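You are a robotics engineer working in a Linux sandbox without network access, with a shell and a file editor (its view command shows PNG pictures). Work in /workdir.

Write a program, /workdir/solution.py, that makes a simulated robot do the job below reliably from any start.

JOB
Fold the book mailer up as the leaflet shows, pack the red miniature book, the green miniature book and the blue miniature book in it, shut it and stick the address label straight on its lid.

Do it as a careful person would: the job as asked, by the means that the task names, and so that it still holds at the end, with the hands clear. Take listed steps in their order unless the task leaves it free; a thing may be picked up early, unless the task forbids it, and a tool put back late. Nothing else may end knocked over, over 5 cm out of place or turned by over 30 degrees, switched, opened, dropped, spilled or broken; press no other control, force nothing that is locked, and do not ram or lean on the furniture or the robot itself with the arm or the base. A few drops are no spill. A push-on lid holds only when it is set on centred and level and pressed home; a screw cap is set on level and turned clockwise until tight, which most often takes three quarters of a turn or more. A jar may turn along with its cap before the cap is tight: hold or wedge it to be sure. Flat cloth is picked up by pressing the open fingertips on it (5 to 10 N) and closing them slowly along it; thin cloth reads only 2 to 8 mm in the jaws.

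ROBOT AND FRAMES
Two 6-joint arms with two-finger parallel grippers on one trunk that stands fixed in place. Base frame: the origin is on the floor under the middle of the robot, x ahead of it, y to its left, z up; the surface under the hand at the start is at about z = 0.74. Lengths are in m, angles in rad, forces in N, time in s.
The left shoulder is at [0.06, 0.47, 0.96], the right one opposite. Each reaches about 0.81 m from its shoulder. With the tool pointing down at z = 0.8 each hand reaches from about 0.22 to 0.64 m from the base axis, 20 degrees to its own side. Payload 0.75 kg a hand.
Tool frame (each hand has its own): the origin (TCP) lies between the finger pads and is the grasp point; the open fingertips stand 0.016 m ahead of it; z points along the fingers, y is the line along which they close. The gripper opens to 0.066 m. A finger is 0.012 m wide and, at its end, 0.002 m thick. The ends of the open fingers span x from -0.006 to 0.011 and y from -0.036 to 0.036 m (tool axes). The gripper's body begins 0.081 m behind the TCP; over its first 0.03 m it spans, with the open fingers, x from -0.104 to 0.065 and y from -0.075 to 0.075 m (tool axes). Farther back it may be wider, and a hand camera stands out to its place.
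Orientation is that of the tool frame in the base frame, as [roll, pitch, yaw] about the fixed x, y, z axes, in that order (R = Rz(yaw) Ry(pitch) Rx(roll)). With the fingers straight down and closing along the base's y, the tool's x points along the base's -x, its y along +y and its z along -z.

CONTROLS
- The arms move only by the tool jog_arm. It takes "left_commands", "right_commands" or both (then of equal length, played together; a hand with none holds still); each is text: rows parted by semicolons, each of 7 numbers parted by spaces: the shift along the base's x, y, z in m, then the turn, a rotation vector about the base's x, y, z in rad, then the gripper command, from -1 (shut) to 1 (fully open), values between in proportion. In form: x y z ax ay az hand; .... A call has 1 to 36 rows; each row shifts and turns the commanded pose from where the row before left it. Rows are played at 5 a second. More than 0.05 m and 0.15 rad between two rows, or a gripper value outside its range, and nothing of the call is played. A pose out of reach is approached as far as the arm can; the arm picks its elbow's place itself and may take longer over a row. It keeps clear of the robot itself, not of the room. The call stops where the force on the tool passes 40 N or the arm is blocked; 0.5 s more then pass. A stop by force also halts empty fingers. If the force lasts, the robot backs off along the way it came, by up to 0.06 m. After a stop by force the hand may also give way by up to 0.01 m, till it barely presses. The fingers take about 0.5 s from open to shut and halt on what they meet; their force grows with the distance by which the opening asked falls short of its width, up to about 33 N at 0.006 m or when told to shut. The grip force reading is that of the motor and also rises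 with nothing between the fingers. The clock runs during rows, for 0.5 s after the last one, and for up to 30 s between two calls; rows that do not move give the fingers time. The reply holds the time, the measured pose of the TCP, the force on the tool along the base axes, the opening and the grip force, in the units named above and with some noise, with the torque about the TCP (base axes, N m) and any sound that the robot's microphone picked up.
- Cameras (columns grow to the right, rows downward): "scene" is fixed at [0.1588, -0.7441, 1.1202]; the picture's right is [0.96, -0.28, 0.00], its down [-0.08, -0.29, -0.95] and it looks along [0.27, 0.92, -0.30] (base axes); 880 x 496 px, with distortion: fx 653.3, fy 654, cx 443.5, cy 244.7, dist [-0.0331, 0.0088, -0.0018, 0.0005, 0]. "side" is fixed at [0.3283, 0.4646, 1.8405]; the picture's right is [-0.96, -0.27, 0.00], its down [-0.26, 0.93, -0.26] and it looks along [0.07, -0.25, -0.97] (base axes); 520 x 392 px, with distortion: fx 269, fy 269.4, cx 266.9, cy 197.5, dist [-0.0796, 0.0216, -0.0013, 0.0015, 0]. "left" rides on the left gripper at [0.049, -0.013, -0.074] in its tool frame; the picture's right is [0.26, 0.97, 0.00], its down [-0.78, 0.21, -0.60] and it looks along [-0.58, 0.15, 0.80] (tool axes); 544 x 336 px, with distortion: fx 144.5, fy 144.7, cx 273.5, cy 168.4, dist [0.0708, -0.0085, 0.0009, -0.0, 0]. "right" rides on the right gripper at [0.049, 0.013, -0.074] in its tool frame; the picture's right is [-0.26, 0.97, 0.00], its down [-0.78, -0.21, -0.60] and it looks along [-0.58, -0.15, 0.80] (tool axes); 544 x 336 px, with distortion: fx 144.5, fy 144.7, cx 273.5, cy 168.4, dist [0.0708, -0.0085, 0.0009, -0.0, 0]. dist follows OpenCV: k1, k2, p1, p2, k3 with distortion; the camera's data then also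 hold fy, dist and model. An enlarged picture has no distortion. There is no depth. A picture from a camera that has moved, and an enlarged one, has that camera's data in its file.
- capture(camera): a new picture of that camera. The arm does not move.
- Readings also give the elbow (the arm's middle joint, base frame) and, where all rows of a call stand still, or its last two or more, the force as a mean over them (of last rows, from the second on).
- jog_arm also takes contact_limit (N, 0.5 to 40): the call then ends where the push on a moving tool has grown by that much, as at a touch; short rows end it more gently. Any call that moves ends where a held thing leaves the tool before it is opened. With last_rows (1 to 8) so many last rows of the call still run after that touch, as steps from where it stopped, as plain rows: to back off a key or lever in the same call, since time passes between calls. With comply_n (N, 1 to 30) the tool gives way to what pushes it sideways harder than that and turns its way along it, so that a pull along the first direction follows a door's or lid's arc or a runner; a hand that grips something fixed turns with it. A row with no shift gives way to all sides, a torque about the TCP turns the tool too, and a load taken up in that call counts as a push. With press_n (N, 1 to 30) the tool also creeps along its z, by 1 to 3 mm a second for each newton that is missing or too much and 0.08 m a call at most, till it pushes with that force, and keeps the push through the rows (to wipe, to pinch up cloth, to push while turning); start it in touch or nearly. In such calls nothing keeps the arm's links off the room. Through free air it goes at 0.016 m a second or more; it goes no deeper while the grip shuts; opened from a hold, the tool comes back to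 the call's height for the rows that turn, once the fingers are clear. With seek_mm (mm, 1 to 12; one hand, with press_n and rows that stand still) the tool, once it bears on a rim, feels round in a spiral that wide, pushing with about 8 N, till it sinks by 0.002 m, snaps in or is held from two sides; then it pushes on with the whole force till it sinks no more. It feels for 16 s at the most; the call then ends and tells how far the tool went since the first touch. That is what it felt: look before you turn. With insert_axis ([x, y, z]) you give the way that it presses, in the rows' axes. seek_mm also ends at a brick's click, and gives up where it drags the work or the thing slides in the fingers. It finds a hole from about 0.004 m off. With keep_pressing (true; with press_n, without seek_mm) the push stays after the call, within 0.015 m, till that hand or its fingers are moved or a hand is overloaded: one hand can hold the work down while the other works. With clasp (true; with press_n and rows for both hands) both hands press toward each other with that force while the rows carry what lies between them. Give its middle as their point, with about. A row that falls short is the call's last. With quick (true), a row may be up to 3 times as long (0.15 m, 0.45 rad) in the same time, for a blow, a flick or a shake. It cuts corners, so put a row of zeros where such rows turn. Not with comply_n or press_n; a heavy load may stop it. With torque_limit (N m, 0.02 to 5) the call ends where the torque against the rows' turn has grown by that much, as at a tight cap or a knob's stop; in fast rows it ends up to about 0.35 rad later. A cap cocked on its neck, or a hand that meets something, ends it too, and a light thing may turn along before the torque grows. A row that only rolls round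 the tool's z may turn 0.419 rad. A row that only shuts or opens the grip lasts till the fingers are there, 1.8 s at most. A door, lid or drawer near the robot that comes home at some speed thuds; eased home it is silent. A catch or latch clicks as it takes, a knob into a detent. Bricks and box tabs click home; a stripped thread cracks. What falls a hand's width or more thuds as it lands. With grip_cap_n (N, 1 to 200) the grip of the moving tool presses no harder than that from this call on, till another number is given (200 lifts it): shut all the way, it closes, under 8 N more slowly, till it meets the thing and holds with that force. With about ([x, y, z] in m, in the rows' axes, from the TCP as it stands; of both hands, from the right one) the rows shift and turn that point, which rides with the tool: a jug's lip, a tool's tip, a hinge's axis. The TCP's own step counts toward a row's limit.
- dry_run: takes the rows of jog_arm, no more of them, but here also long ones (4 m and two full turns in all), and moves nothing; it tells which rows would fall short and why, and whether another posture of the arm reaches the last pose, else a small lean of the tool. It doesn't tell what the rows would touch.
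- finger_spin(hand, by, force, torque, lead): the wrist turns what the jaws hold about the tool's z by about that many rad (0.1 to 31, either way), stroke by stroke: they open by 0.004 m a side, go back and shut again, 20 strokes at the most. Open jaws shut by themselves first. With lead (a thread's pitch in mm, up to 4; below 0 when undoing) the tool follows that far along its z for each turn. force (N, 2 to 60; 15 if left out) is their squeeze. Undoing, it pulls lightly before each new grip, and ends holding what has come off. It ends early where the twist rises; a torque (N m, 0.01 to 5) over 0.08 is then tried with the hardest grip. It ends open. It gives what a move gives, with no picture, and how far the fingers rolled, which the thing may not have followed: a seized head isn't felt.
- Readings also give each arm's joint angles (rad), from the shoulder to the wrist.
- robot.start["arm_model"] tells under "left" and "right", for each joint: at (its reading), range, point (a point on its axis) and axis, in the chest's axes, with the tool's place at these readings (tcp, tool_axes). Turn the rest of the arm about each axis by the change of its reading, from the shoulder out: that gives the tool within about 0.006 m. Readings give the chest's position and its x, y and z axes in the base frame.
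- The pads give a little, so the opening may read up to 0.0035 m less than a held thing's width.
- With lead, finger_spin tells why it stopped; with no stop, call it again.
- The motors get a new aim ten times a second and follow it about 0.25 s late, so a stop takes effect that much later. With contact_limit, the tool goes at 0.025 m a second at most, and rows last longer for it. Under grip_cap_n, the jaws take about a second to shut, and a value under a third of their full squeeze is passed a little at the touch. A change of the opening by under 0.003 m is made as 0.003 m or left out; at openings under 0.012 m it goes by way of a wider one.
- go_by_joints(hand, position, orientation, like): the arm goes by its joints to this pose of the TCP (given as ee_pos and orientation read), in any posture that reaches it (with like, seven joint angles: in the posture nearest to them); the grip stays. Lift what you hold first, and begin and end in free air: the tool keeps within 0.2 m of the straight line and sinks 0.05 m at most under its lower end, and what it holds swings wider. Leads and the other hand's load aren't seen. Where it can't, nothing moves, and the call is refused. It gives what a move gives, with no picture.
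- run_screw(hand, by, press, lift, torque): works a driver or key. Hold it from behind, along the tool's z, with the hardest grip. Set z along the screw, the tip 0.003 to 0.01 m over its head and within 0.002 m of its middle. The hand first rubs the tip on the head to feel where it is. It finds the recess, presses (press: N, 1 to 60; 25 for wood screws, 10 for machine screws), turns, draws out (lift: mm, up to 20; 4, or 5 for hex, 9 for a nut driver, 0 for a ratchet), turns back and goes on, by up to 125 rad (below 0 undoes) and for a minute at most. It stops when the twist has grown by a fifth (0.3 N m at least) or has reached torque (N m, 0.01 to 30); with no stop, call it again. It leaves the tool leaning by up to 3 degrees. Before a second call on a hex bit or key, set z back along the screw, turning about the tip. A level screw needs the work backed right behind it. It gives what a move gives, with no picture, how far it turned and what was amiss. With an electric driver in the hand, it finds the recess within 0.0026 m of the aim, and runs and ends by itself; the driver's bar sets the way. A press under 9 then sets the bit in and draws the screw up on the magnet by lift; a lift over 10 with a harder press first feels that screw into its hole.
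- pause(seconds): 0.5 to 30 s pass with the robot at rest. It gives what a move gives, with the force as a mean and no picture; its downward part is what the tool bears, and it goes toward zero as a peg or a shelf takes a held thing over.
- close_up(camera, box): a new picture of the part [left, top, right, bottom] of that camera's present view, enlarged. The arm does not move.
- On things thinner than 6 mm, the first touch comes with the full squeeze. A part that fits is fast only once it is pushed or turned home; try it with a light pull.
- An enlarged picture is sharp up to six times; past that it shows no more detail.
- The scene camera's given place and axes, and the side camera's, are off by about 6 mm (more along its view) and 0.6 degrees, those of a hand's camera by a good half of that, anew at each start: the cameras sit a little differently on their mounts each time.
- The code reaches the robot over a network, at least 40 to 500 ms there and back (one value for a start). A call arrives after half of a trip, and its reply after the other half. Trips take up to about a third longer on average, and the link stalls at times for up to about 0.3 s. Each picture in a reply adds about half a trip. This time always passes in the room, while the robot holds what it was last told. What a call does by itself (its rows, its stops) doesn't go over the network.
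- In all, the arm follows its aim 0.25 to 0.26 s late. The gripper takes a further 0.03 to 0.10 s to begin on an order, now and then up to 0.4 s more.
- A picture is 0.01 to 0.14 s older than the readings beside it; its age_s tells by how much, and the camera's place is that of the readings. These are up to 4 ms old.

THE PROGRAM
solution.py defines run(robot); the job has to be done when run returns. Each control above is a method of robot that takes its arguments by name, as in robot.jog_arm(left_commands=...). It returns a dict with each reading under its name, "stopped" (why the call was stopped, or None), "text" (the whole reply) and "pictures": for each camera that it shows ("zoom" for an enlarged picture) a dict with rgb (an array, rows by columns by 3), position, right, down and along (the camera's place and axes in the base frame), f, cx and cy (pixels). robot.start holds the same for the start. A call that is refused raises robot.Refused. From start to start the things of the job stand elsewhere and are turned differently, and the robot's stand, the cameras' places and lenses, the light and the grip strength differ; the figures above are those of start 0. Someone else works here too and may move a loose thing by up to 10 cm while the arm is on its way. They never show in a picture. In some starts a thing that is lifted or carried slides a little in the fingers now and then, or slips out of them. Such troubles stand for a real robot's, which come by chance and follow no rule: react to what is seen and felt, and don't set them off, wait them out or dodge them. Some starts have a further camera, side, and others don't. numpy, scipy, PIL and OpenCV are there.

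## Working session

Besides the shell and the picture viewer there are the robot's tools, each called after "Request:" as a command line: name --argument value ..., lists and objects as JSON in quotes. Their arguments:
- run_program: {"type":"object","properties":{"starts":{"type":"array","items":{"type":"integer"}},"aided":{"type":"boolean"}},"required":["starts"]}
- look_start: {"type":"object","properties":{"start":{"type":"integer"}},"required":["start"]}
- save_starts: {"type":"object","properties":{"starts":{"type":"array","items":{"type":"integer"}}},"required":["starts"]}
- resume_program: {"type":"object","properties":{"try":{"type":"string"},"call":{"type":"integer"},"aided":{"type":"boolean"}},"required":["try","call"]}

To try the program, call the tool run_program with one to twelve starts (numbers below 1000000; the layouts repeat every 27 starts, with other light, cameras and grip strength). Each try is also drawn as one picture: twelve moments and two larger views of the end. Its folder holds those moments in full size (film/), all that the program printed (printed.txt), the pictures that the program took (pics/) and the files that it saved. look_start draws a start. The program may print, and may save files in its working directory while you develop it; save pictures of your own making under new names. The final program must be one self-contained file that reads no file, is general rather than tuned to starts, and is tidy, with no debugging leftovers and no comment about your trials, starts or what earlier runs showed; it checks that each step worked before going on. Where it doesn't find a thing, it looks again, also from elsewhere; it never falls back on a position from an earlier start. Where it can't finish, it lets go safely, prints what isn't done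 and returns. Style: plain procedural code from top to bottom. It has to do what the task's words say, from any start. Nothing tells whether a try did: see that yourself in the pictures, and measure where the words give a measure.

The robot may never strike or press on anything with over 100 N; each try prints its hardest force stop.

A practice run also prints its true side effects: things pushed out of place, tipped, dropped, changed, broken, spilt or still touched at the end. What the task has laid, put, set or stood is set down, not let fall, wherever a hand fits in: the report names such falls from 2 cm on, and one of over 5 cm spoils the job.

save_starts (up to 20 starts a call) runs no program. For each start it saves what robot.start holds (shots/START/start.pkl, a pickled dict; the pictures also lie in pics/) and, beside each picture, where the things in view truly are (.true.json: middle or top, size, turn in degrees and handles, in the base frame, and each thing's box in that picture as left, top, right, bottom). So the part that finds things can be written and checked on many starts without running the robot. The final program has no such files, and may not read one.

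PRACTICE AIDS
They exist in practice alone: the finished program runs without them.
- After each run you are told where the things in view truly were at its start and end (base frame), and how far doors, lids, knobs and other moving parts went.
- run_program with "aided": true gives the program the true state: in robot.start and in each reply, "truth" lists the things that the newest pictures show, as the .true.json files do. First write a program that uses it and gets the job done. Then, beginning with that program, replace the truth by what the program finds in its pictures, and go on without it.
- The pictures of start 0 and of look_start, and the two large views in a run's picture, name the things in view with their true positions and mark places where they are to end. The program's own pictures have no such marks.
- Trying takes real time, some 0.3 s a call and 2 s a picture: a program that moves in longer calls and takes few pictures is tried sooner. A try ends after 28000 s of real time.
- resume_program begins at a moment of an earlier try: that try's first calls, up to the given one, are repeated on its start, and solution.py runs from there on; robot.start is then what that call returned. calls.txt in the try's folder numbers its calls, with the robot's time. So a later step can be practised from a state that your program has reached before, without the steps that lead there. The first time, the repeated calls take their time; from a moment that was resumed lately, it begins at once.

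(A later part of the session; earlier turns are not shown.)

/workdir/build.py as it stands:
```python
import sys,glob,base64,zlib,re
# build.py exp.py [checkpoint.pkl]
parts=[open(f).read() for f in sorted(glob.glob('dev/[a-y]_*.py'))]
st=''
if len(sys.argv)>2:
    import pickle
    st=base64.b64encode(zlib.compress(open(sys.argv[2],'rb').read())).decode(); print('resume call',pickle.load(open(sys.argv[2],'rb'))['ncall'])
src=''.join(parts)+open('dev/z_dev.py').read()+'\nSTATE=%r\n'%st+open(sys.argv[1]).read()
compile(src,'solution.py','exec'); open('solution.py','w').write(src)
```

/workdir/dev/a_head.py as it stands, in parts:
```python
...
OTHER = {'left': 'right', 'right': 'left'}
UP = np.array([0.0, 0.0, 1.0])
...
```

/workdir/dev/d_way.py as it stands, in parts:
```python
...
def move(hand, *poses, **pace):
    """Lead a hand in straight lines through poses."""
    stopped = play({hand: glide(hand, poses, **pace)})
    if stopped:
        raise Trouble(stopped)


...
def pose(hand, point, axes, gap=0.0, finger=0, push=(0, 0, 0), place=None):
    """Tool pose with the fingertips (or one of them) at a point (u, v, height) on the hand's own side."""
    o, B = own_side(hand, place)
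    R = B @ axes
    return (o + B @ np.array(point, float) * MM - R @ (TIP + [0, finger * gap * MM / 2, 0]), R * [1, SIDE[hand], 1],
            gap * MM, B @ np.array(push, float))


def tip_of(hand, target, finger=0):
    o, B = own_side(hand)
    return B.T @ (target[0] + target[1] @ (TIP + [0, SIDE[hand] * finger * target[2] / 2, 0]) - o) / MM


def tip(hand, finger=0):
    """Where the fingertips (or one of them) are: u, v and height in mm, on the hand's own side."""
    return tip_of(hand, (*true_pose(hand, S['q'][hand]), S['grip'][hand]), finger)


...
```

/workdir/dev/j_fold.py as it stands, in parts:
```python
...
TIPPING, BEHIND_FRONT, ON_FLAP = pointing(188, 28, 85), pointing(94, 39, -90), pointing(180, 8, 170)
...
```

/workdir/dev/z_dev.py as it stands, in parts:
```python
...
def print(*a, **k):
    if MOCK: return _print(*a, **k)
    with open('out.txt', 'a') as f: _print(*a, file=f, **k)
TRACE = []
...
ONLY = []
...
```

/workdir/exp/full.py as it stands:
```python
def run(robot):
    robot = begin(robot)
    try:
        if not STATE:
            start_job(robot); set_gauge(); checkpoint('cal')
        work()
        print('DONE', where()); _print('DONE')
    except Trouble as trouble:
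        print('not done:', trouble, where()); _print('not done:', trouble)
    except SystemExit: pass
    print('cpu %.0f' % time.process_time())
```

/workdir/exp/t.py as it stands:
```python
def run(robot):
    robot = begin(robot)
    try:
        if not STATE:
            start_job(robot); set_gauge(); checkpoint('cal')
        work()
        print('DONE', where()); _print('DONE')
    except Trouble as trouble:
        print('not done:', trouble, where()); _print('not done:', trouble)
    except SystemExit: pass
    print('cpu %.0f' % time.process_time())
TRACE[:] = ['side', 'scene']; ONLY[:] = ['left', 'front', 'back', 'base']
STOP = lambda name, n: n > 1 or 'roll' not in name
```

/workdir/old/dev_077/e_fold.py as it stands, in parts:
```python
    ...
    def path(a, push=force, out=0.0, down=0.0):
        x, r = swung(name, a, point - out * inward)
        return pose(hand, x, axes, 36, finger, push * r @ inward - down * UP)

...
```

```bash
cd /workdir && cat runs/079_start15/out.txt | cut -c1-200
```

```text
>> roll the left wall in [194, 358s] 435,55,-80 B=72 F=89 LBE=100 LFE=101 LO=45 LT=29 LW=-12 RBE=-5 RFE=-5 RW=10
   plan roll_stances left 21 None
  195 roll_flap:1626 box 0,0,-0 B=72 F=89 LBE=100 LFE=101 LO=45 LT=29 | l [191, -26, 138] g10.2 F[7, -7, -1]
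  200 roll_flap:1628 box 0,0,-0 B=73 F=89 LBE=94 LFE=101 LI=3 LO=88 LT=38 | l [107, -24, 81] g28.0 F[7, -6, 5]
  204 roll_flap:1629 box 0,0,0 B=72 F=89 LBE=94 LFE=96 LI=100 LO=91 LT=51 | l [90, -21, 32] g28.6 F[14, -8, 4]
  207 squeeze_wall:1609 box 0,1,-0 B=72 F=89 LBE=94 LFE=96 LI=100 LO=91 LT=51 | l [90, -21, 32] g28.6 F[14, -7, 2]
  210 squeeze_wall:1610 box 0,1,-0 B=72 F=89 LBE=94 LFE=96 LI=107 LO=91 LT=50 | l [91, -20, 27] g25.8 F[12, -5, 7]
  213 squeeze_wall:1612 box 2,2,-1 B=72 F=89 LBE=89 LFE=92 LI=115 LO=90 LT=50 | l [93, -18, 27] g19.7 F[14, -5, 7]
  216 squeeze_wall:1613 box 2,1,0 B=73 F=89 LBE=89 LFE=91 LI=115 LO=89 LT=49 | l [94, -20, 29] g18.2 F[-12, 10, 0]
   squeezed 18.2
  219 squeeze_wall:1609 box 1,0,0 B=73 F=89 LBE=89 LFE=91 LI=112 LO=90 LT=49 | l [93, -21, 30] g20.5 F[-5, 4, -2]
  222 squeeze_wall:1610 box 1,-0,1 B=73 F=89 LBE=90 LFE=91 LI=112 LO=90 LT=49 | l [93, -22, 28] g21.8 F[9, -5, 9]
  225 squeeze_wall:1612 box 1,-0,0 B=73 F=89 LBE=89 LFE=91 LI=116 LO=90 LT=50 | l [94, -21, 28] g18.1 F[5, -3, 7]
  228 squeeze_wall:1613 box 2,0,-0 B=74 F=89 LBE=89 LFE=91 LI=116 LO=90 LT=50 | l [94, -20, 30] g16.9 F[-10, 8, -1]
   squeezed 16.9
  231 squeeze_wall:1609 box 2,-0,0 B=74 F=89 LBE=89 LFE=91 LI=113 LO=89 LT=49 | l [94, -20, 30] g19.2 F[-5, 3, -4]
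  234 squeeze_wall:1610 box 1,-1,0 B=74 F=89 LBE=90 LFE=91 LI=112 LO=90 LT=50 | l [94, -22, 29] g20.5 F[15, -9, 8]
  237 squeeze_wall:1612 box 2,-0,0 B=74 F=89 LBE=89 LFE=91 LI=116 LO=90 LT=50 | l [94, -21, 29] g17.2 F[9, -3, 11]
  240 squeeze_wall:1613 box 2,0,-0 B=75 F=89 LBE=89 LFE=91 LI=116 LO=90 LT=50 | l [94, -20, 30] g16.1 F[-8, 8, 0]
   squeezed 16.1
  243 squeeze_wall:1609 box 2,-0,0 B=75 F=89 LBE=89 LFE=91 LI=114 LO=90 LT=51 | l [94, -20, 30] g17.8 F[-4, 4, 0]
  246 squeeze_wall:1610 box 2,-1,0 B=75 F=89 LBE=90 LFE=91 LI=113 LO=90 LT=51 | l [94, -21, 28] g19.1 F[15, -10, 8]
  249 squeeze_wall:1612 box 3,1,-0 B=76 F=89 LBE=90 LFE=90 LI=123 LO=91 LT=54 | l [96, -18, 28] g10.2 F[13, -8, 7]
  252 squeeze_wall:1613 box 3,0,0 B=76 F=89 LBE=90 LFE=90 LI=123 LO=90 LT=55 | l [97, -19, 27] g10.1 F[-12, 10, -2]
   squeezed 10.1
  255 squeeze_wall:1617 box 2,-1,0 B=77 F=89 LBE=90 LFE=90 LI=122 LO=91 LT=57 | l [98, -21, 27] g8.6 F[12, -7, 2]
  258 roll_flap:1633 box 6,-6,-0 B=77 F=89 LBE=90 LFE=90 LI=122 LO=90 LT=58 | r [48, -56, 34] g36.0 F[4, -6, -2]
   misfit 5
  261 roll_flap:1633 box 6,-6,-0 B=78 F=89 LBE=90 LFE=90 LI=122 LO=90 LT=58 | r [69, -48, 101] g36.0 F[-10, 13, -5]
  264 roll_flap:1634 box 6,-5,-0 B=78 F=89 LBE=90 LFE=90 LI=121 LO=90 LT=57 | l [94, -25, 28] g9.4 F[6, -5, 1]
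   misfit 5
  268 steady_back:1597 box 6,-6,-0 B=81 F=89 LBE=90 LFE=90 LI=120 LO=90 LT=59 | r [169, 0, 120] g56.0 F[-3, 7, -5]
   misfit 5
  271 steady_back:1598 box 7,-6,-0 B=82 F=89 LBE=90 LFE=90 LI=120 LO=90 LT=60 | r [154, 74, 76] g56.0 F[5, -19, 3]
   misfit 5
  274 steady_back:1598 box 7,-6,-0 B=81 F=89 LBE=90 LFE=90 LI=120 LO=90 LT=60 | r [154, 74, 76] g56.0 F[3, -8, 2]
   misfit 4
  277 steady_back:1598 box 7,-6,-0 B=81 F=89 LBE=90 LFE=90 LI=120 LO=90 LT=60 | r [154, 74, 76] g56.0 F[5, -19, 2]
   misfit 4
  280 steady_back:1598 box 7,-6,-0 B=81 F=89 LBE=90 LFE=90 LI=120 LO=90 LT=60 | r [155, 71, 73] g56.0 F[-1, 4, 4]
   misfit 5
  283 steady_back:1599 box 7,-6,-0 B=79 F=89 LBE=90 LFE=90 LI=120 LO=90 LT=60 | r [87, 68, 39] g56.0 F[6, -17, 5]
   misfit 5
  286 steady_back:1600 box 7,-8,-1 B=79 F=89 LBE=90 LFE=90 LI=119 LO=90 LT=60 | r [88, 50, 42] g3.8 F[-2, 7, -1]
   misfit 5
  289 roll_flap:1637 box 6,-5,-0 B=88 F=89 LBE=90 LFE=90 LI=115 LO=90 LT=64 | l [94, -23, 18] g9.1 F[-1, 0, 15]
   misfit 6
  292 roll_flap:1638 box 6,-5,-0 B=89 F=89 LBE=90 LFE=90 LI=115 LO=90 LT=65 | l [94, -24, 17] g8.3 F[6, -4, 15]
   misfit 6
  295 roll_flap:1639 box 5,-6,1 B=88 F=80 LBE=90 LFE=88 LI=73 LO=52 LT=34 | l [94, -25, 82] g26.4 F[-1, 1, -7]
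   misfit 7
  298 roll_flap:1640 box 5,-6,0 B=90 F=80 LBE=90 LFE=87 LI=82 LO=48 LT=37 | l [97, -25, 67] g0.0 F[4, -2, 16]
   misfit 7
  301 roll_flap:1641 box 5,-6,1 B=90 F=82 LBE=90 LFE=89 LI=73 LO=48 LT=34 | l [92, -27, 109] g0.0 F[-1, 0, -7]
  304 roll_flap:1643 box 4,-6,0 B=77 F=78 LBE=90 LFE=89 LI=73 LO=48 LT=34 | r [154, 74, 74] g56.0 F[-5, 15, -7]
  308 park:1156 box 4,-6,0 B=77 F=78 LBE=90 LFE=90 LI=73 LO=48 LT=34 | l [200, -24, 169] g66.0 F[-6, 11, -2]
  311 park:1156 box 4,-6,0 B=77 F=78 LBE=90 LFE=89 LI=73 LO=48 LT=34 | r [199, -19, 170] g66.0 F[-5, 13, -4]
>> roll the left wall in #2 [316, 485s] 430,50,-80 B=77 F=78 LBE=90 LFE=89 LI=73 LO=48 LT=34 LW=-12 RBE=-5 RFE=-5 RW=8
cpu 4
```

```bash
cd /workdir && cat exp/full.py > exp/t.py; cat >> exp/t.py <<'EOF'
ONLY[:] = ['left front ear', 'right front ear', 'front', 'back', 'base', 'left outer', 'right outer']
STOP = lambda name, n: n > 1 or 'front wall' not in name
_follow = follow
def follow(hand, path, start, end, *a, **k):
    if end != 148: return _follow(hand, path, start, end, *a, **k)
    _follow(hand, path, start, 135, *a, **k)
    TRACE[:] = ['side', 'scene']
    for a0, a1 in [(135, 150), (150, 160), (160, 170), (170, 180), (180, 190)]:
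        move(hand, path(a1), speed=0.04); print('goal', a1, tip_of(hand, path(a1)))
    move(hand, *[path(x) for x in (170, 150, 120, 100, 80, 60)], speed=0.08)
    raise SystemExit
EOF
python3 build.py exp/t.py runs/078_start15/ck_083.pkl
```

```text
resume call 83
```

Request:
resume_program --try "078_start15" --call 83 --aided true

```text
start 15: the program ran to its end; ended at 236 s after 68 calls; force stops 1, the hardest at 40 N; side effects: none; picture: runs/080_start15/film.png
truly, at the start (base frame, m): book mailer middle [0.338, 0.037, 0.741], turned -91.0 degrees; miniature book middle [0.586, 0.341, 0.76], turned 4.0 degrees; book mailer inside top [0.342, 0.036, 0.743], turned -91.0 degrees; miniature book middle [0.572, 0.448, 0.76], turned 7.0 degrees; miniature book middle [0.559, 0.555, 0.76], turned 10.0 degrees; address label middle [0.358, -0.263, 0.815], turned -94.0 degrees; book mailer back wall middle [0.422, 0.036, 0.741], turned to -0.0 degrees (shut 90.0, open 0.0); book mailer right outer wall middle [0.337, -0.098, 0.741], turned to -0.0 degrees (shut 90.0, open 0.0); book mailer front wall middle [0.256, 0.037, 0.741], turned to 0.0 degrees (shut 90.0, open 0.0); book mailer right back ear middle [0.419, -0.087, 0.741], turned to 0.0 degrees (shut 90.0, open 0.0); book mailer right front ear middle [0.256, -0.085, 0.741], turned to -0.0 degrees (shut 90.0, open 0.0); book mailer right wall top middle [0.337, -0.133, 0.741], turned to -0.0 degrees (shut 90.0, open 0.0); book mailer lid middle [0.503, 0.035, 0.741], turned to -0.0 degrees (shut 90.0, open 0.0); book mailer right inner wall middle [0.336, -0.167, 0.741], turned to -0.0 degrees (shut 90.0, open 0.0); book mailer right lid wing middle [0.502, -0.08, 0.741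], turned to 0.0 degrees (shut 90.0, open 0.0); book mailer left outer wall middle [0.34, 0.172, 0.741], turned to -0.0 degrees (shut 90.0, open 0.0)
truly, at the end (base frame, m): book mailer middle [0.485, 0.061, 0.762], turned -79.0 degrees; miniature book middle [0.586, 0.341, 0.76], turned 4.0 degrees; book mailer inside top [0.489, 0.062, 0.762], turned -79.0 degrees; miniature book middle [0.572, 0.448, 0.76], turned 7.0 degrees; miniature book middle [0.559, 0.555, 0.76], turned 10.0 degrees; address label middle [0.358, -0.263, 0.815], turned -94.0 degrees; book mailer left front ear middle [0.42, 0.173, 0.811], turned to -1.3 degrees (shut 90.0, open 0.0); book mailer right front ear middle [0.469, -0.067, 0.811], turned to -1.3 degrees (shut 90.0, open 0.0); book mailer left inner wall middle [0.444, 0.261, 0.762], turned to -0.0 degrees (shut 90.0, open 0.0); book mailer left wall top middle [0.451, 0.227, 0.762], turned to 0.2 degrees (shut 90.0, open 0.0); book mailer right inner wall middle [0.526, -0.139, 0.762], turned to -0.0 degrees (shut 90.0, open 0.0); book mailer left outer wall middle [0.458, 0.193, 0.762], turned to 0.0 degrees (shut 90.0, open 0.0); book mailer right wall top middle [0.519, -0.105, 0.762], turned to 0.2 degrees (shut 90.0, open 0.0); label feeder middle [0.401, -0.266, 0.777], turned -94.0 degrees; book mailer right outer wall middle [0.512, -0.071, 0.762], turned to 0.0 degrees (shut 90.0, open 0.0); book mailer left back ear middle [0.536, 0.196, 0.745], turned to 0.1 degrees (shut 90.0, open 0.0)
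truly, parts that move: book mailer back wall turns from 90 (shut) to 0 (open) degrees: -0 at the start, -0 to 44 on the way, 29 at the end; book mailer right outer wall turns from 90 (shut) to 0 (open) degrees: -0 at the start, -0 to 0.1 on the way, 0 at the end; book mailer front wall turns from 90 (shut) to 0 (open) degrees: 0 at the start, 0 to 137.8 on the way, 80.2 at the end; book mailer right back ear turns from 90 (shut) to 0 (open) degrees: 0 at the start, 0 to 0 on the way, 0 at the end; book mailer right front ear turns from 90 (shut) to 0 (open) degrees: -0 at the start, -5.6 to -0 on the way, -1.3 at the end; book mailer right wall top turns from 90 (shut) to 0 (open) degrees: -0 at the start, -0 to 0.2 on the way, 0.2 at the end; book mailer lid turns from 90 (shut) to 0 (open) degrees: -0 at the start, -0.1 to 2.3 on the way, -0.1 at the end; book mailer right inner wall turns from 90 (shut) to 0 (open) degrees: -0 at the start, -0 to -0 on the way, -0 at the end
```

```bash
cd /workdir && cat runs/080_start15/out.txt | cut -c1-200
```

```text
>> raise the front wall [83, 143s] 352,49,-90 B=32 RW=9
   plan front_stances right 17 [440.  60. -85.]
   plan front_stances right 14 None
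  117 raise_front:1430 box 0,5,-1 B=29 F=132 | r [18, 7, 53] g65.9 F[-17, 9, -3]
goal 150 [28.2 17.1 48.8]
stopped: stopped in row 2 (left hand): the force on the tool passed its limit at 40 N (the readings are from after the stop); the commanded pose is now the measured one
  120 raise_front:1430 box -0,7,-0 B=29 F=138 LFE=-5 RFE=-5 | r [17, 11, 50] g65.6 F[-13, 9, 0]
trying to raise the front wall: stopped in row 2 (left hand): the force on the tool passed its limit at 40 N (the readings are from after the stop); the commanded pose is now the measured one
  123 back_off:2099 box -0,7,-0 B=29 F=137 LFE=-5 RFE=-5 | l [53, 35, 4] g0.0 F[0, 0, -1]
  126 back_off:2099 box -0,7,-0 B=29 F=136 LFE=-4 RFE=-4 | l [54, 36, 4] g0.0 F[-1, 1, -2]
  129 back_off:2099 box -0,7,-0 B=29 F=136 LFE=-3 RFE=-3 | l [80, 41, 64] g0.0 F[-8, 11, -7]
  133 park:1156 box -1,7,-0 B=29 F=135 | l [201, -20, 172] g65.9 F[-5, 10, -2]
  136 back_off:2099 box -4,39,5 B=29 F=84 | r [15, 10, 57] g66.0 F[-9, 5, -4]
  139 back_off:2099 box -4,39,5 B=29 F=84 | r [15, 10, 58] g66.0 F[-8, 5, -4]
  142 back_off:2099 box -5,38,4 B=29 tilt=23 F=80 | r [17, -25, 111] g66.0 F[-15, 9, -5]
  146 park:1156 box -5,38,4 B=30 tilt=23 F=80 | r [199, -21, 171] g66.0 F[-6, 13, -3]
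>> crease the back wall [151, 232s] 480,61,-78 B=30 tilt=23 F=80 RW=9
cpu 6
```

```bash
cd /workdir && cat exp/full.py > exp/t.py; cat >> exp/t.py <<'EOF'
ONLY[:] = ['left front ear', 'right front ear', 'front', 'back', 'base', 'left outer', 'right outer']
STOP = lambda name, n: n > 1 or 'front wall' not in name
_follow = follow
def follow(hand, path, start, end, *a, **k):
    if end != 148: return _follow(hand, path, start, end, *a, **k)
    _follow(hand, path, start, 128, *a, **k)
    holder = OTHER[hand]
    TRACE[:] = ['side', 'scene']
    move(holder, pose(holder, (55, 33, 3.5), TIPPING, push=(0, 0, -8)))
    for a1, f in [(140, 5), (148, 10), (156, 10), (164, 10), (164, 16), (164, 22)]:
        move(hand, (*path(a1)[:3], -f * UP), speed=0.04); print('goal', a1, f, tip(hand, 1), tip_of(hand, path(a1), 1))
    move(hand, *[path(x) for x in (150, 120, 100, 80, 60)], speed=0.08)
    raise SystemExit
EOF
python3 build.py exp/t.py runs/078_start15/ck_083.pkl
```

```text
resume call 83
```

Request:
resume_program --try "078_start15" --call 83 --aided true

```text
start 15: the program ran to its end; ended at 224 s after 59 calls; force stops 0; side effects: parcel is still touched; picture: runs/081_start15/film.png
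truly, at the start (base frame, m): book mailer middle [0.338, 0.037, 0.741], turned -91.0 degrees; miniature book middle [0.586, 0.341, 0.76], turned 4.0 degrees; book mailer inside top [0.342, 0.036, 0.743], turned -91.0 degrees; miniature book middle [0.572, 0.448, 0.76], turned 7.0 degrees; miniature book middle [0.559, 0.555, 0.76], turned 10.0 degrees; address label middle [0.358, -0.263, 0.815], turned -94.0 degrees; book mailer back wall middle [0.422, 0.036, 0.741], turned to -0.0 degrees (shut 90.0, open 0.0); book mailer right outer wall middle [0.337, -0.098, 0.741], turned to -0.0 degrees (shut 90.0, open 0.0); book mailer front wall middle [0.256, 0.037, 0.741], turned to 0.0 degrees (shut 90.0, open 0.0); book mailer right back ear middle [0.419, -0.087, 0.741], turned to 0.0 degrees (shut 90.0, open 0.0); book mailer right front ear middle [0.256, -0.085, 0.741], turned to -0.0 degrees (shut 90.0, open 0.0); book mailer right wall top middle [0.337, -0.133, 0.741], turned to -0.0 degrees (shut 90.0, open 0.0); book mailer lid middle [0.503, 0.035, 0.741], turned to -0.0 degrees (shut 90.0, open 0.0); book mailer right inner wall middle [0.336, -0.167, 0.741], turned to -0.0 degrees (shut 90.0, open 0.0); book mailer right lid wing middle [0.502, -0.08, 0.741], turned to 0.0 degrees (shut 90.0, open 0.0); book mailer left outer wall middle [0.34, 0.172, 0.741], turned to -0.0 degrees (shut 90.0, open 0.0)
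truly, at the end (base frame, m): book mailer middle [0.442, 0.058, 0.741], turned -85.0 degrees; miniature book middle [0.586, 0.341, 0.76], turned 4.0 degrees; book mailer inside top [0.446, 0.058, 0.743], turned -85.0 degrees; miniature book middle [0.572, 0.448, 0.76], turned 7.0 degrees; miniature book middle [0.559, 0.555, 0.76], turned 10.0 degrees; address label middle [0.358, -0.263, 0.815], turned -94.0 degrees; book mailer front wall middle [0.393, 0.053, 0.773], turned to 94.3 degrees (shut 90.0, open 0.0); book mailer left back ear middle [0.509, 0.187, 0.756], turned to 0.1 degrees (shut 90.0, open 0.0); book mailer back wall middle [0.521, 0.065, 0.757], turned to 29.4 degrees (shut 90.0, open 0.0); book mailer left outer wall middle [0.43, 0.192, 0.742], turned to 0.6 degrees (shut 90.0, open 0.0); book mailer right front ear middle [0.389, -0.064, 0.773], turned to -40.9 degrees (shut 90.0, open 0.0); book mailer left front ear middle [0.368, 0.169, 0.773], turned to -40.9 degrees (shut 90.0, open 0.0); book mailer left wall top middle [0.427, 0.227, 0.742], turned to 0.1 degrees (shut 90.0, open 0.0); book mailer left lid wing middle [0.581, 0.186, 0.797], turned to 0.2 degrees (shut 90.0, open 0.0); book mailer lid middle [0.592, 0.071, 0.797], turned to 0.0 degrees (shut 90.0, open 0.0); book mailer left inner wall middle [0.424, 0.261, 0.743], turned to -0.0 degrees (shut 90.0, open 0.0)
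truly, parts that move: book mailer back wall turns from 90 (shut) to 0 (open) degrees: -0 at the start, -0 to 32 on the way, 29.4 at the end; book mailer right outer wall turns from 90 (shut) to 0 (open) degrees: -0 at the start, -0 to 0.2 on the way, 0.2 at the end; book mailer front wall turns from 90 (shut) to 0 (open) degrees: 0 at the start, 0 to 160.9 on the way, 94.3 at the end; book mailer right back ear turns from 90 (shut) to 0 (open) degrees: 0 at the start, 0 to 0 on the way, 0 at the end; book mailer right front ear turns from 90 (shut) to 0 (open) degrees: -0 at the start, -77.1 to -0 on the way, -40.9 at the end; book mailer right wall top turns from 90 (shut) to 0 (open) degrees: -0 at the start, -0 to 0.2 on the way, 0.2 at the end; book mailer lid turns from 90 (shut) to 0 (open) degrees: -0 at the start, -0 to 0.1 on the way, 0 at the end; book mailer right inner wall turns from 90 (shut) to 0 (open) degrees: -0 at the start, -0 to -0 on the way, -0 at the end
```

```bash
cd /workdir && cat runs/081_start15/out.txt | cut -c1-200
```

```text
>> raise the front wall [83, 143s] 352,49,-90 B=32 RW=9
   plan front_stances right 17 [440.  60. -85.]
   plan front_stances right 15 None
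  119 raise_front:1430 box -0,3,-1 B=29 F=128 | l [56, 32, 3] g0.0 F[1, -2, 12]
  122 raise_front:1430 box -0,4,-0 B=29 F=128 | r [23, 2, 52] g65.8 F[-17, 9, -2]
goal 140 5 [ 24.9 -23.7  31.9] [ 30.  -13.8  35.1]
  125 raise_front:1430 box 0,4,-0 B=29 F=139 LFE=-8 RFE=-8 | r [24, 4, 46] g65.0 F[12, -11, 14]
goal 148 10 [ 26.1 -21.5  25.4] [30.  -9.5 29.5]
  128 raise_front:1430 box -0,5,-0 B=29 F=146 LFE=-25 RFE=-25 | r [23, 8, 43] g65.2 F[16, -16, 19]
goal 156 10 [ 25.6 -17.6  22.2] [30.  -6.  23.4]
  131 raise_front:1430 box -0,5,-0 B=29 F=152 LFE=-47 RFE=-47 | r [23, 10, 40] g65.0 F[16, -17, 24]
goal 164 10 [ 25.4 -15.8  19.8] [30.  -3.4 16.9]
  134 raise_front:1430 box -0,5,-0 B=29 F=160 LFE=-74 RFE=-74 | r [23, 13, 34] g64.1 F[0, -4, 20]
goal 164 16 [ 25.6 -13.   13.5] [30.  -3.4 16.9]
  137 raise_front:1430 box -0,5,-0 B=29 F=161 LFE=-77 RFE=-77 | r [23, 13, 33] g63.5 F[15, -13, 29]
goal 164 22 [ 25.7 -12.7  12.7] [30.  -3.4 16.9]
  140 raise_front:1430 box -0,5,0 B=29 F=94 LFE=-41 RFE=-41 | r [30, -53, 64] g66.0 F[-17, 8, -6]
cpu 5
```

```bash
cd /workdir
head -c 3500 runs/078_start7/printed.txt | cut -c1-170; echo; head -c 2200 runs/078_start2/printed.txt | cut -c1-170; sed -n 383,386p runs/078_start2/calls.txt | cut -c1-200;  sed -n 464,480p runs/078_start2/calls.txt | cut -c1-150
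```

```text
[264, 226, 240, 266, 245, 216, 177, 221, 175, 216, 201, 202, 219, 229] [0.2 1.3 0.7 0.6 0.6 1.5 0.7 1.9 1.1 1.  0.7 1.  0.6 0.7]
>> raise the back wall [33, 47s] 335,50,-74 
   plan back_stances right 17 [320.  60. -85.]
   plan back_stances right 17 [320.  60. -85.]
   plan back_stances right 17 [320.  60. -85.]
   plan back_stances right 13 None
>> raise the front wall [106, 147s] 320,55,-84 B=34 RW=8
   plan front_stances right 12 [400.  40. -90.]
stopped: stopped in row 4 (left hand): the force on the tool passed its limit at 40 N (the readings are from after the stop); the commanded pose is now the measured one
trying to raise the front wall: the mailer does not slide
>> raise the front wall #2 [128, 175s] 327,54,-84 B=33 RW=8
   plan front_stances right 12 [400.  40. -90.]
   plan front_stances right 10 None
>> fold the left back ear in [189, 280s] 386,39,-85 B=77 F=76 LBE=-9 LFE=-8 LW=-14 RBE=-13 RFE=-8 RW=6
   plan ear_stances left 14 [ 350.   30. -100.]
   plan ear_stances left 16 None
>> fold the left front ear in [214, 319s] 339,34,-96 B=79 F=89 LBE=100 LFE=-8 LW=-14 RBE=-9 RFE=-8 RW=6
   plan ear_stances left 20 [ 350.   20. -100.]
   plan ear_stances left 19 None
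>> raise the left wall [232, 351s] 349,16,-101 B=77 F=90 LBE=100 LFE=101 LW=-14 RBE=-9 RFE=-8 RW=7
   plan raise_stances left 18 None
>> crease the back wall [243, 374s] 348,11,-102 B=57 F=90 LBE=100 LFE=101 LO=40 LT=30 LW=-14 RBE=-6 RFE=-8 RW=7
   plan crease_stances right 18 [360.  80. -90.]
   plan crease_stances right 17 None
trying to crease the back wall: the mailer has been moved
>> crease the back wall #2 [283, 457s] 368,50,-87 B=60 F=77 LBE=46 LFE=101 LO=31 LT=28 LW=-14 RBE=-6 RFE=-8 RW=6
   plan crease_stances right 18 [360.  80. -90.]
   plan crease_stances right 18 None
trying to crease the back wall: the mailer has been moved
>> crease the back wall #3 [320, 527s] 363,37,-89 B=58 F=77 LBE=46 LFE=101 LO=11 LT=14 LW=-14 RBE=-6 RFE=-8 RW=6
   plan crease_stances left 13 None
trying to crease the back wall: the left hand cannot reach [0.3 0.1 0.8]
>> fold the left back ear in #2 [343, 572s] 314,38,-77 B=80 F=75 LBE=43 LFE=101 LO=3 LT=15 LW=-4 L=6 RBE=-6 RFE=-8 RW=6
   plan ear_stances left 16 [ 340.   40. -105.]
   plan ear_stances left 14 None
>> raise the left wall #2 [369, 618s] 337,42,-104 B=80 F=90 LBE=100 LFE=101 LO=4 LT=15 LW=-4 L=4 RBE=-6 RFE=-8 RW=7
   plan raise_stances left 14 None
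>> roll the left wall in [380, 641s] 337,40,-104 B=75 F=90 LBE=100 LFE=101 LO=50 LT=-4 LW=-4 L=4 RBE=-6 RFE=-8 RW=7
   plan roll_stances left 21 [340.  50. -90.]
   plan roll_stances left 21 None
stopped: stopped in row 12 (left hand): the force on the tool passed its limit at 40 N (the readings are from after the stop); the commanded pose is now the measured one
trying to roll the left wall in: stopped in row 12 (left hand): the force on the tool passed its limit at 40 N (the readings are from after the stop); the commanded pose 
>> roll the left wall in #2 [403, 678s] 343,47,-90 B=74 F=77 LBE=87 LFE=101 LI=56 LO=47 LT=39 LW=-4 L=5 RBE=-6 RFE=-8 RW=7
   plan roll_stances left 21 None
stopped: stopped in row 7 (left hand): the force on the tool passed its limit at 46 N (the readings are from after the stop); the commanded pose is now the measured one
trying to roll the left wall in: stopped in row 7 (left hand): the force on the tool passed its limit at 46 N (the readings are from after the stop); the commanded pose i
>> ro

[282, 202, 224, 278, 185, 261, 163, 203, 177, 200, 207, 215, 238, 238] [0.2 1.2 0.5 0.3 0.7 1.  0.6 1.2 1.2 1.2 0.5 0.6 0.4 0.6]
>> raise the back wall [33, 52s] 379,106,-117 
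   plan back_stances left 21 [340.  60. -90.]
   plan back_stances left 27 None
>> raise the front wall [83, 139s] 344,64,-94 B=34 LW=8
   plan front_stances left 20 [400.  70. -95.]
   plan front_stances left 17 None
>> fold the left back ear in [147, 257s] 389,76,-102 B=78 F=76 LBE=-10 LFE=-6 LW=9 RBE=-10 RFE=-6 RW=-15
   plan ear_stances left 37 None
>> fold the left front ear in [168, 298s] 382,82,-98 B=84 F=89 LBE=100 LFE=-6 LW=7 RBE=-10 RFE=-6 RW=-15
   plan ear_stances left 35 None
>> raise the left wall [180, 322s] 384,80,-100 B=81 F=89 LBE=100 LFE=100 LW=7 RBE=-10 RFE=-6 RW=-15
   plan raise_stances left 38 None
>> roll the left wall in [191, 346s] 386,76,-100 B=67 F=89 LBE=100 LFE=101 LO=50 LT=35 LW=7 RBE=-10 RFE=-6 RW=-15
   plan roll_stances left 21 [390.  70. -90.]
   plan roll_stances left 23 None
   squeezed 2.9
stopped: stopped in row 2 (left hand): the force on the tool passed its limit at 40 N (the readings are from after the stop); the commanded pose is now the measured one
trying to roll the left wall in: stopped in row 2 (left hand): the force on the tool passed its limit at 40 N (the readings are from after the stop); the commanded pose i
>> fold the left back ear in #2 [232, 417s] 388,83,-88 B=83 F=76 LBE=8 LFE=90 LT=23 LW=7 RBE=-10 RFE=-6 RW=-20
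   plan ear_stances left 18 [390.  80. -90.]
   plan ear_stances left 22 None
>> raise the left wall #2 [254, 456s] 387,80,-88 B=84 F=89 LBE=100 LFE=90 LT=23 LW=9 RBE=-6 RFE=-6 RW=-20
   plan raise_stances left 41 None
>> roll the left wall in #2 [265, 480s] 387,77,-88 B=78 F=90 LBE=100 LFE=90 LO=35 LT=40 LW=9 RBE=-6 RFE=-6 RW=-20
   plan roll_stances left 25 None
stopped: stopped in row 8 (left hand): the force on the tool passed its limit at 44 N (the readings are from after the stop); the commanded pose is now the measured one
trying to roll the left wall in: stopped in row 8 (left hand): the force on the tool passed its limit at 44 N (the readings are from after the stop); the commanded pose i
383 713.2 s jog_arm
384 714.7 s jog_arm
385 715.9 s jog_arm
386 717.5 s jog_arm
464 873.8 s jog_arm
465 877.0 s jog_arm
466 878.2 s jog_arm
467 889.4 s jog_arm
468 897.4 s jog_arm
469 899.8 s jog_arm
470 900.0 s capture
471 900.4 s close_up
472 901.5 s jog_arm
473 903.1 s jog_arm
474 904.1 s jog_arm
475 905.5 s jog_arm
476 906.5 s go_by_joints
477 910.9 s jog_arm
478 911.2 s close_up
479 911.6 s close_up
480 912.0 s capture
```

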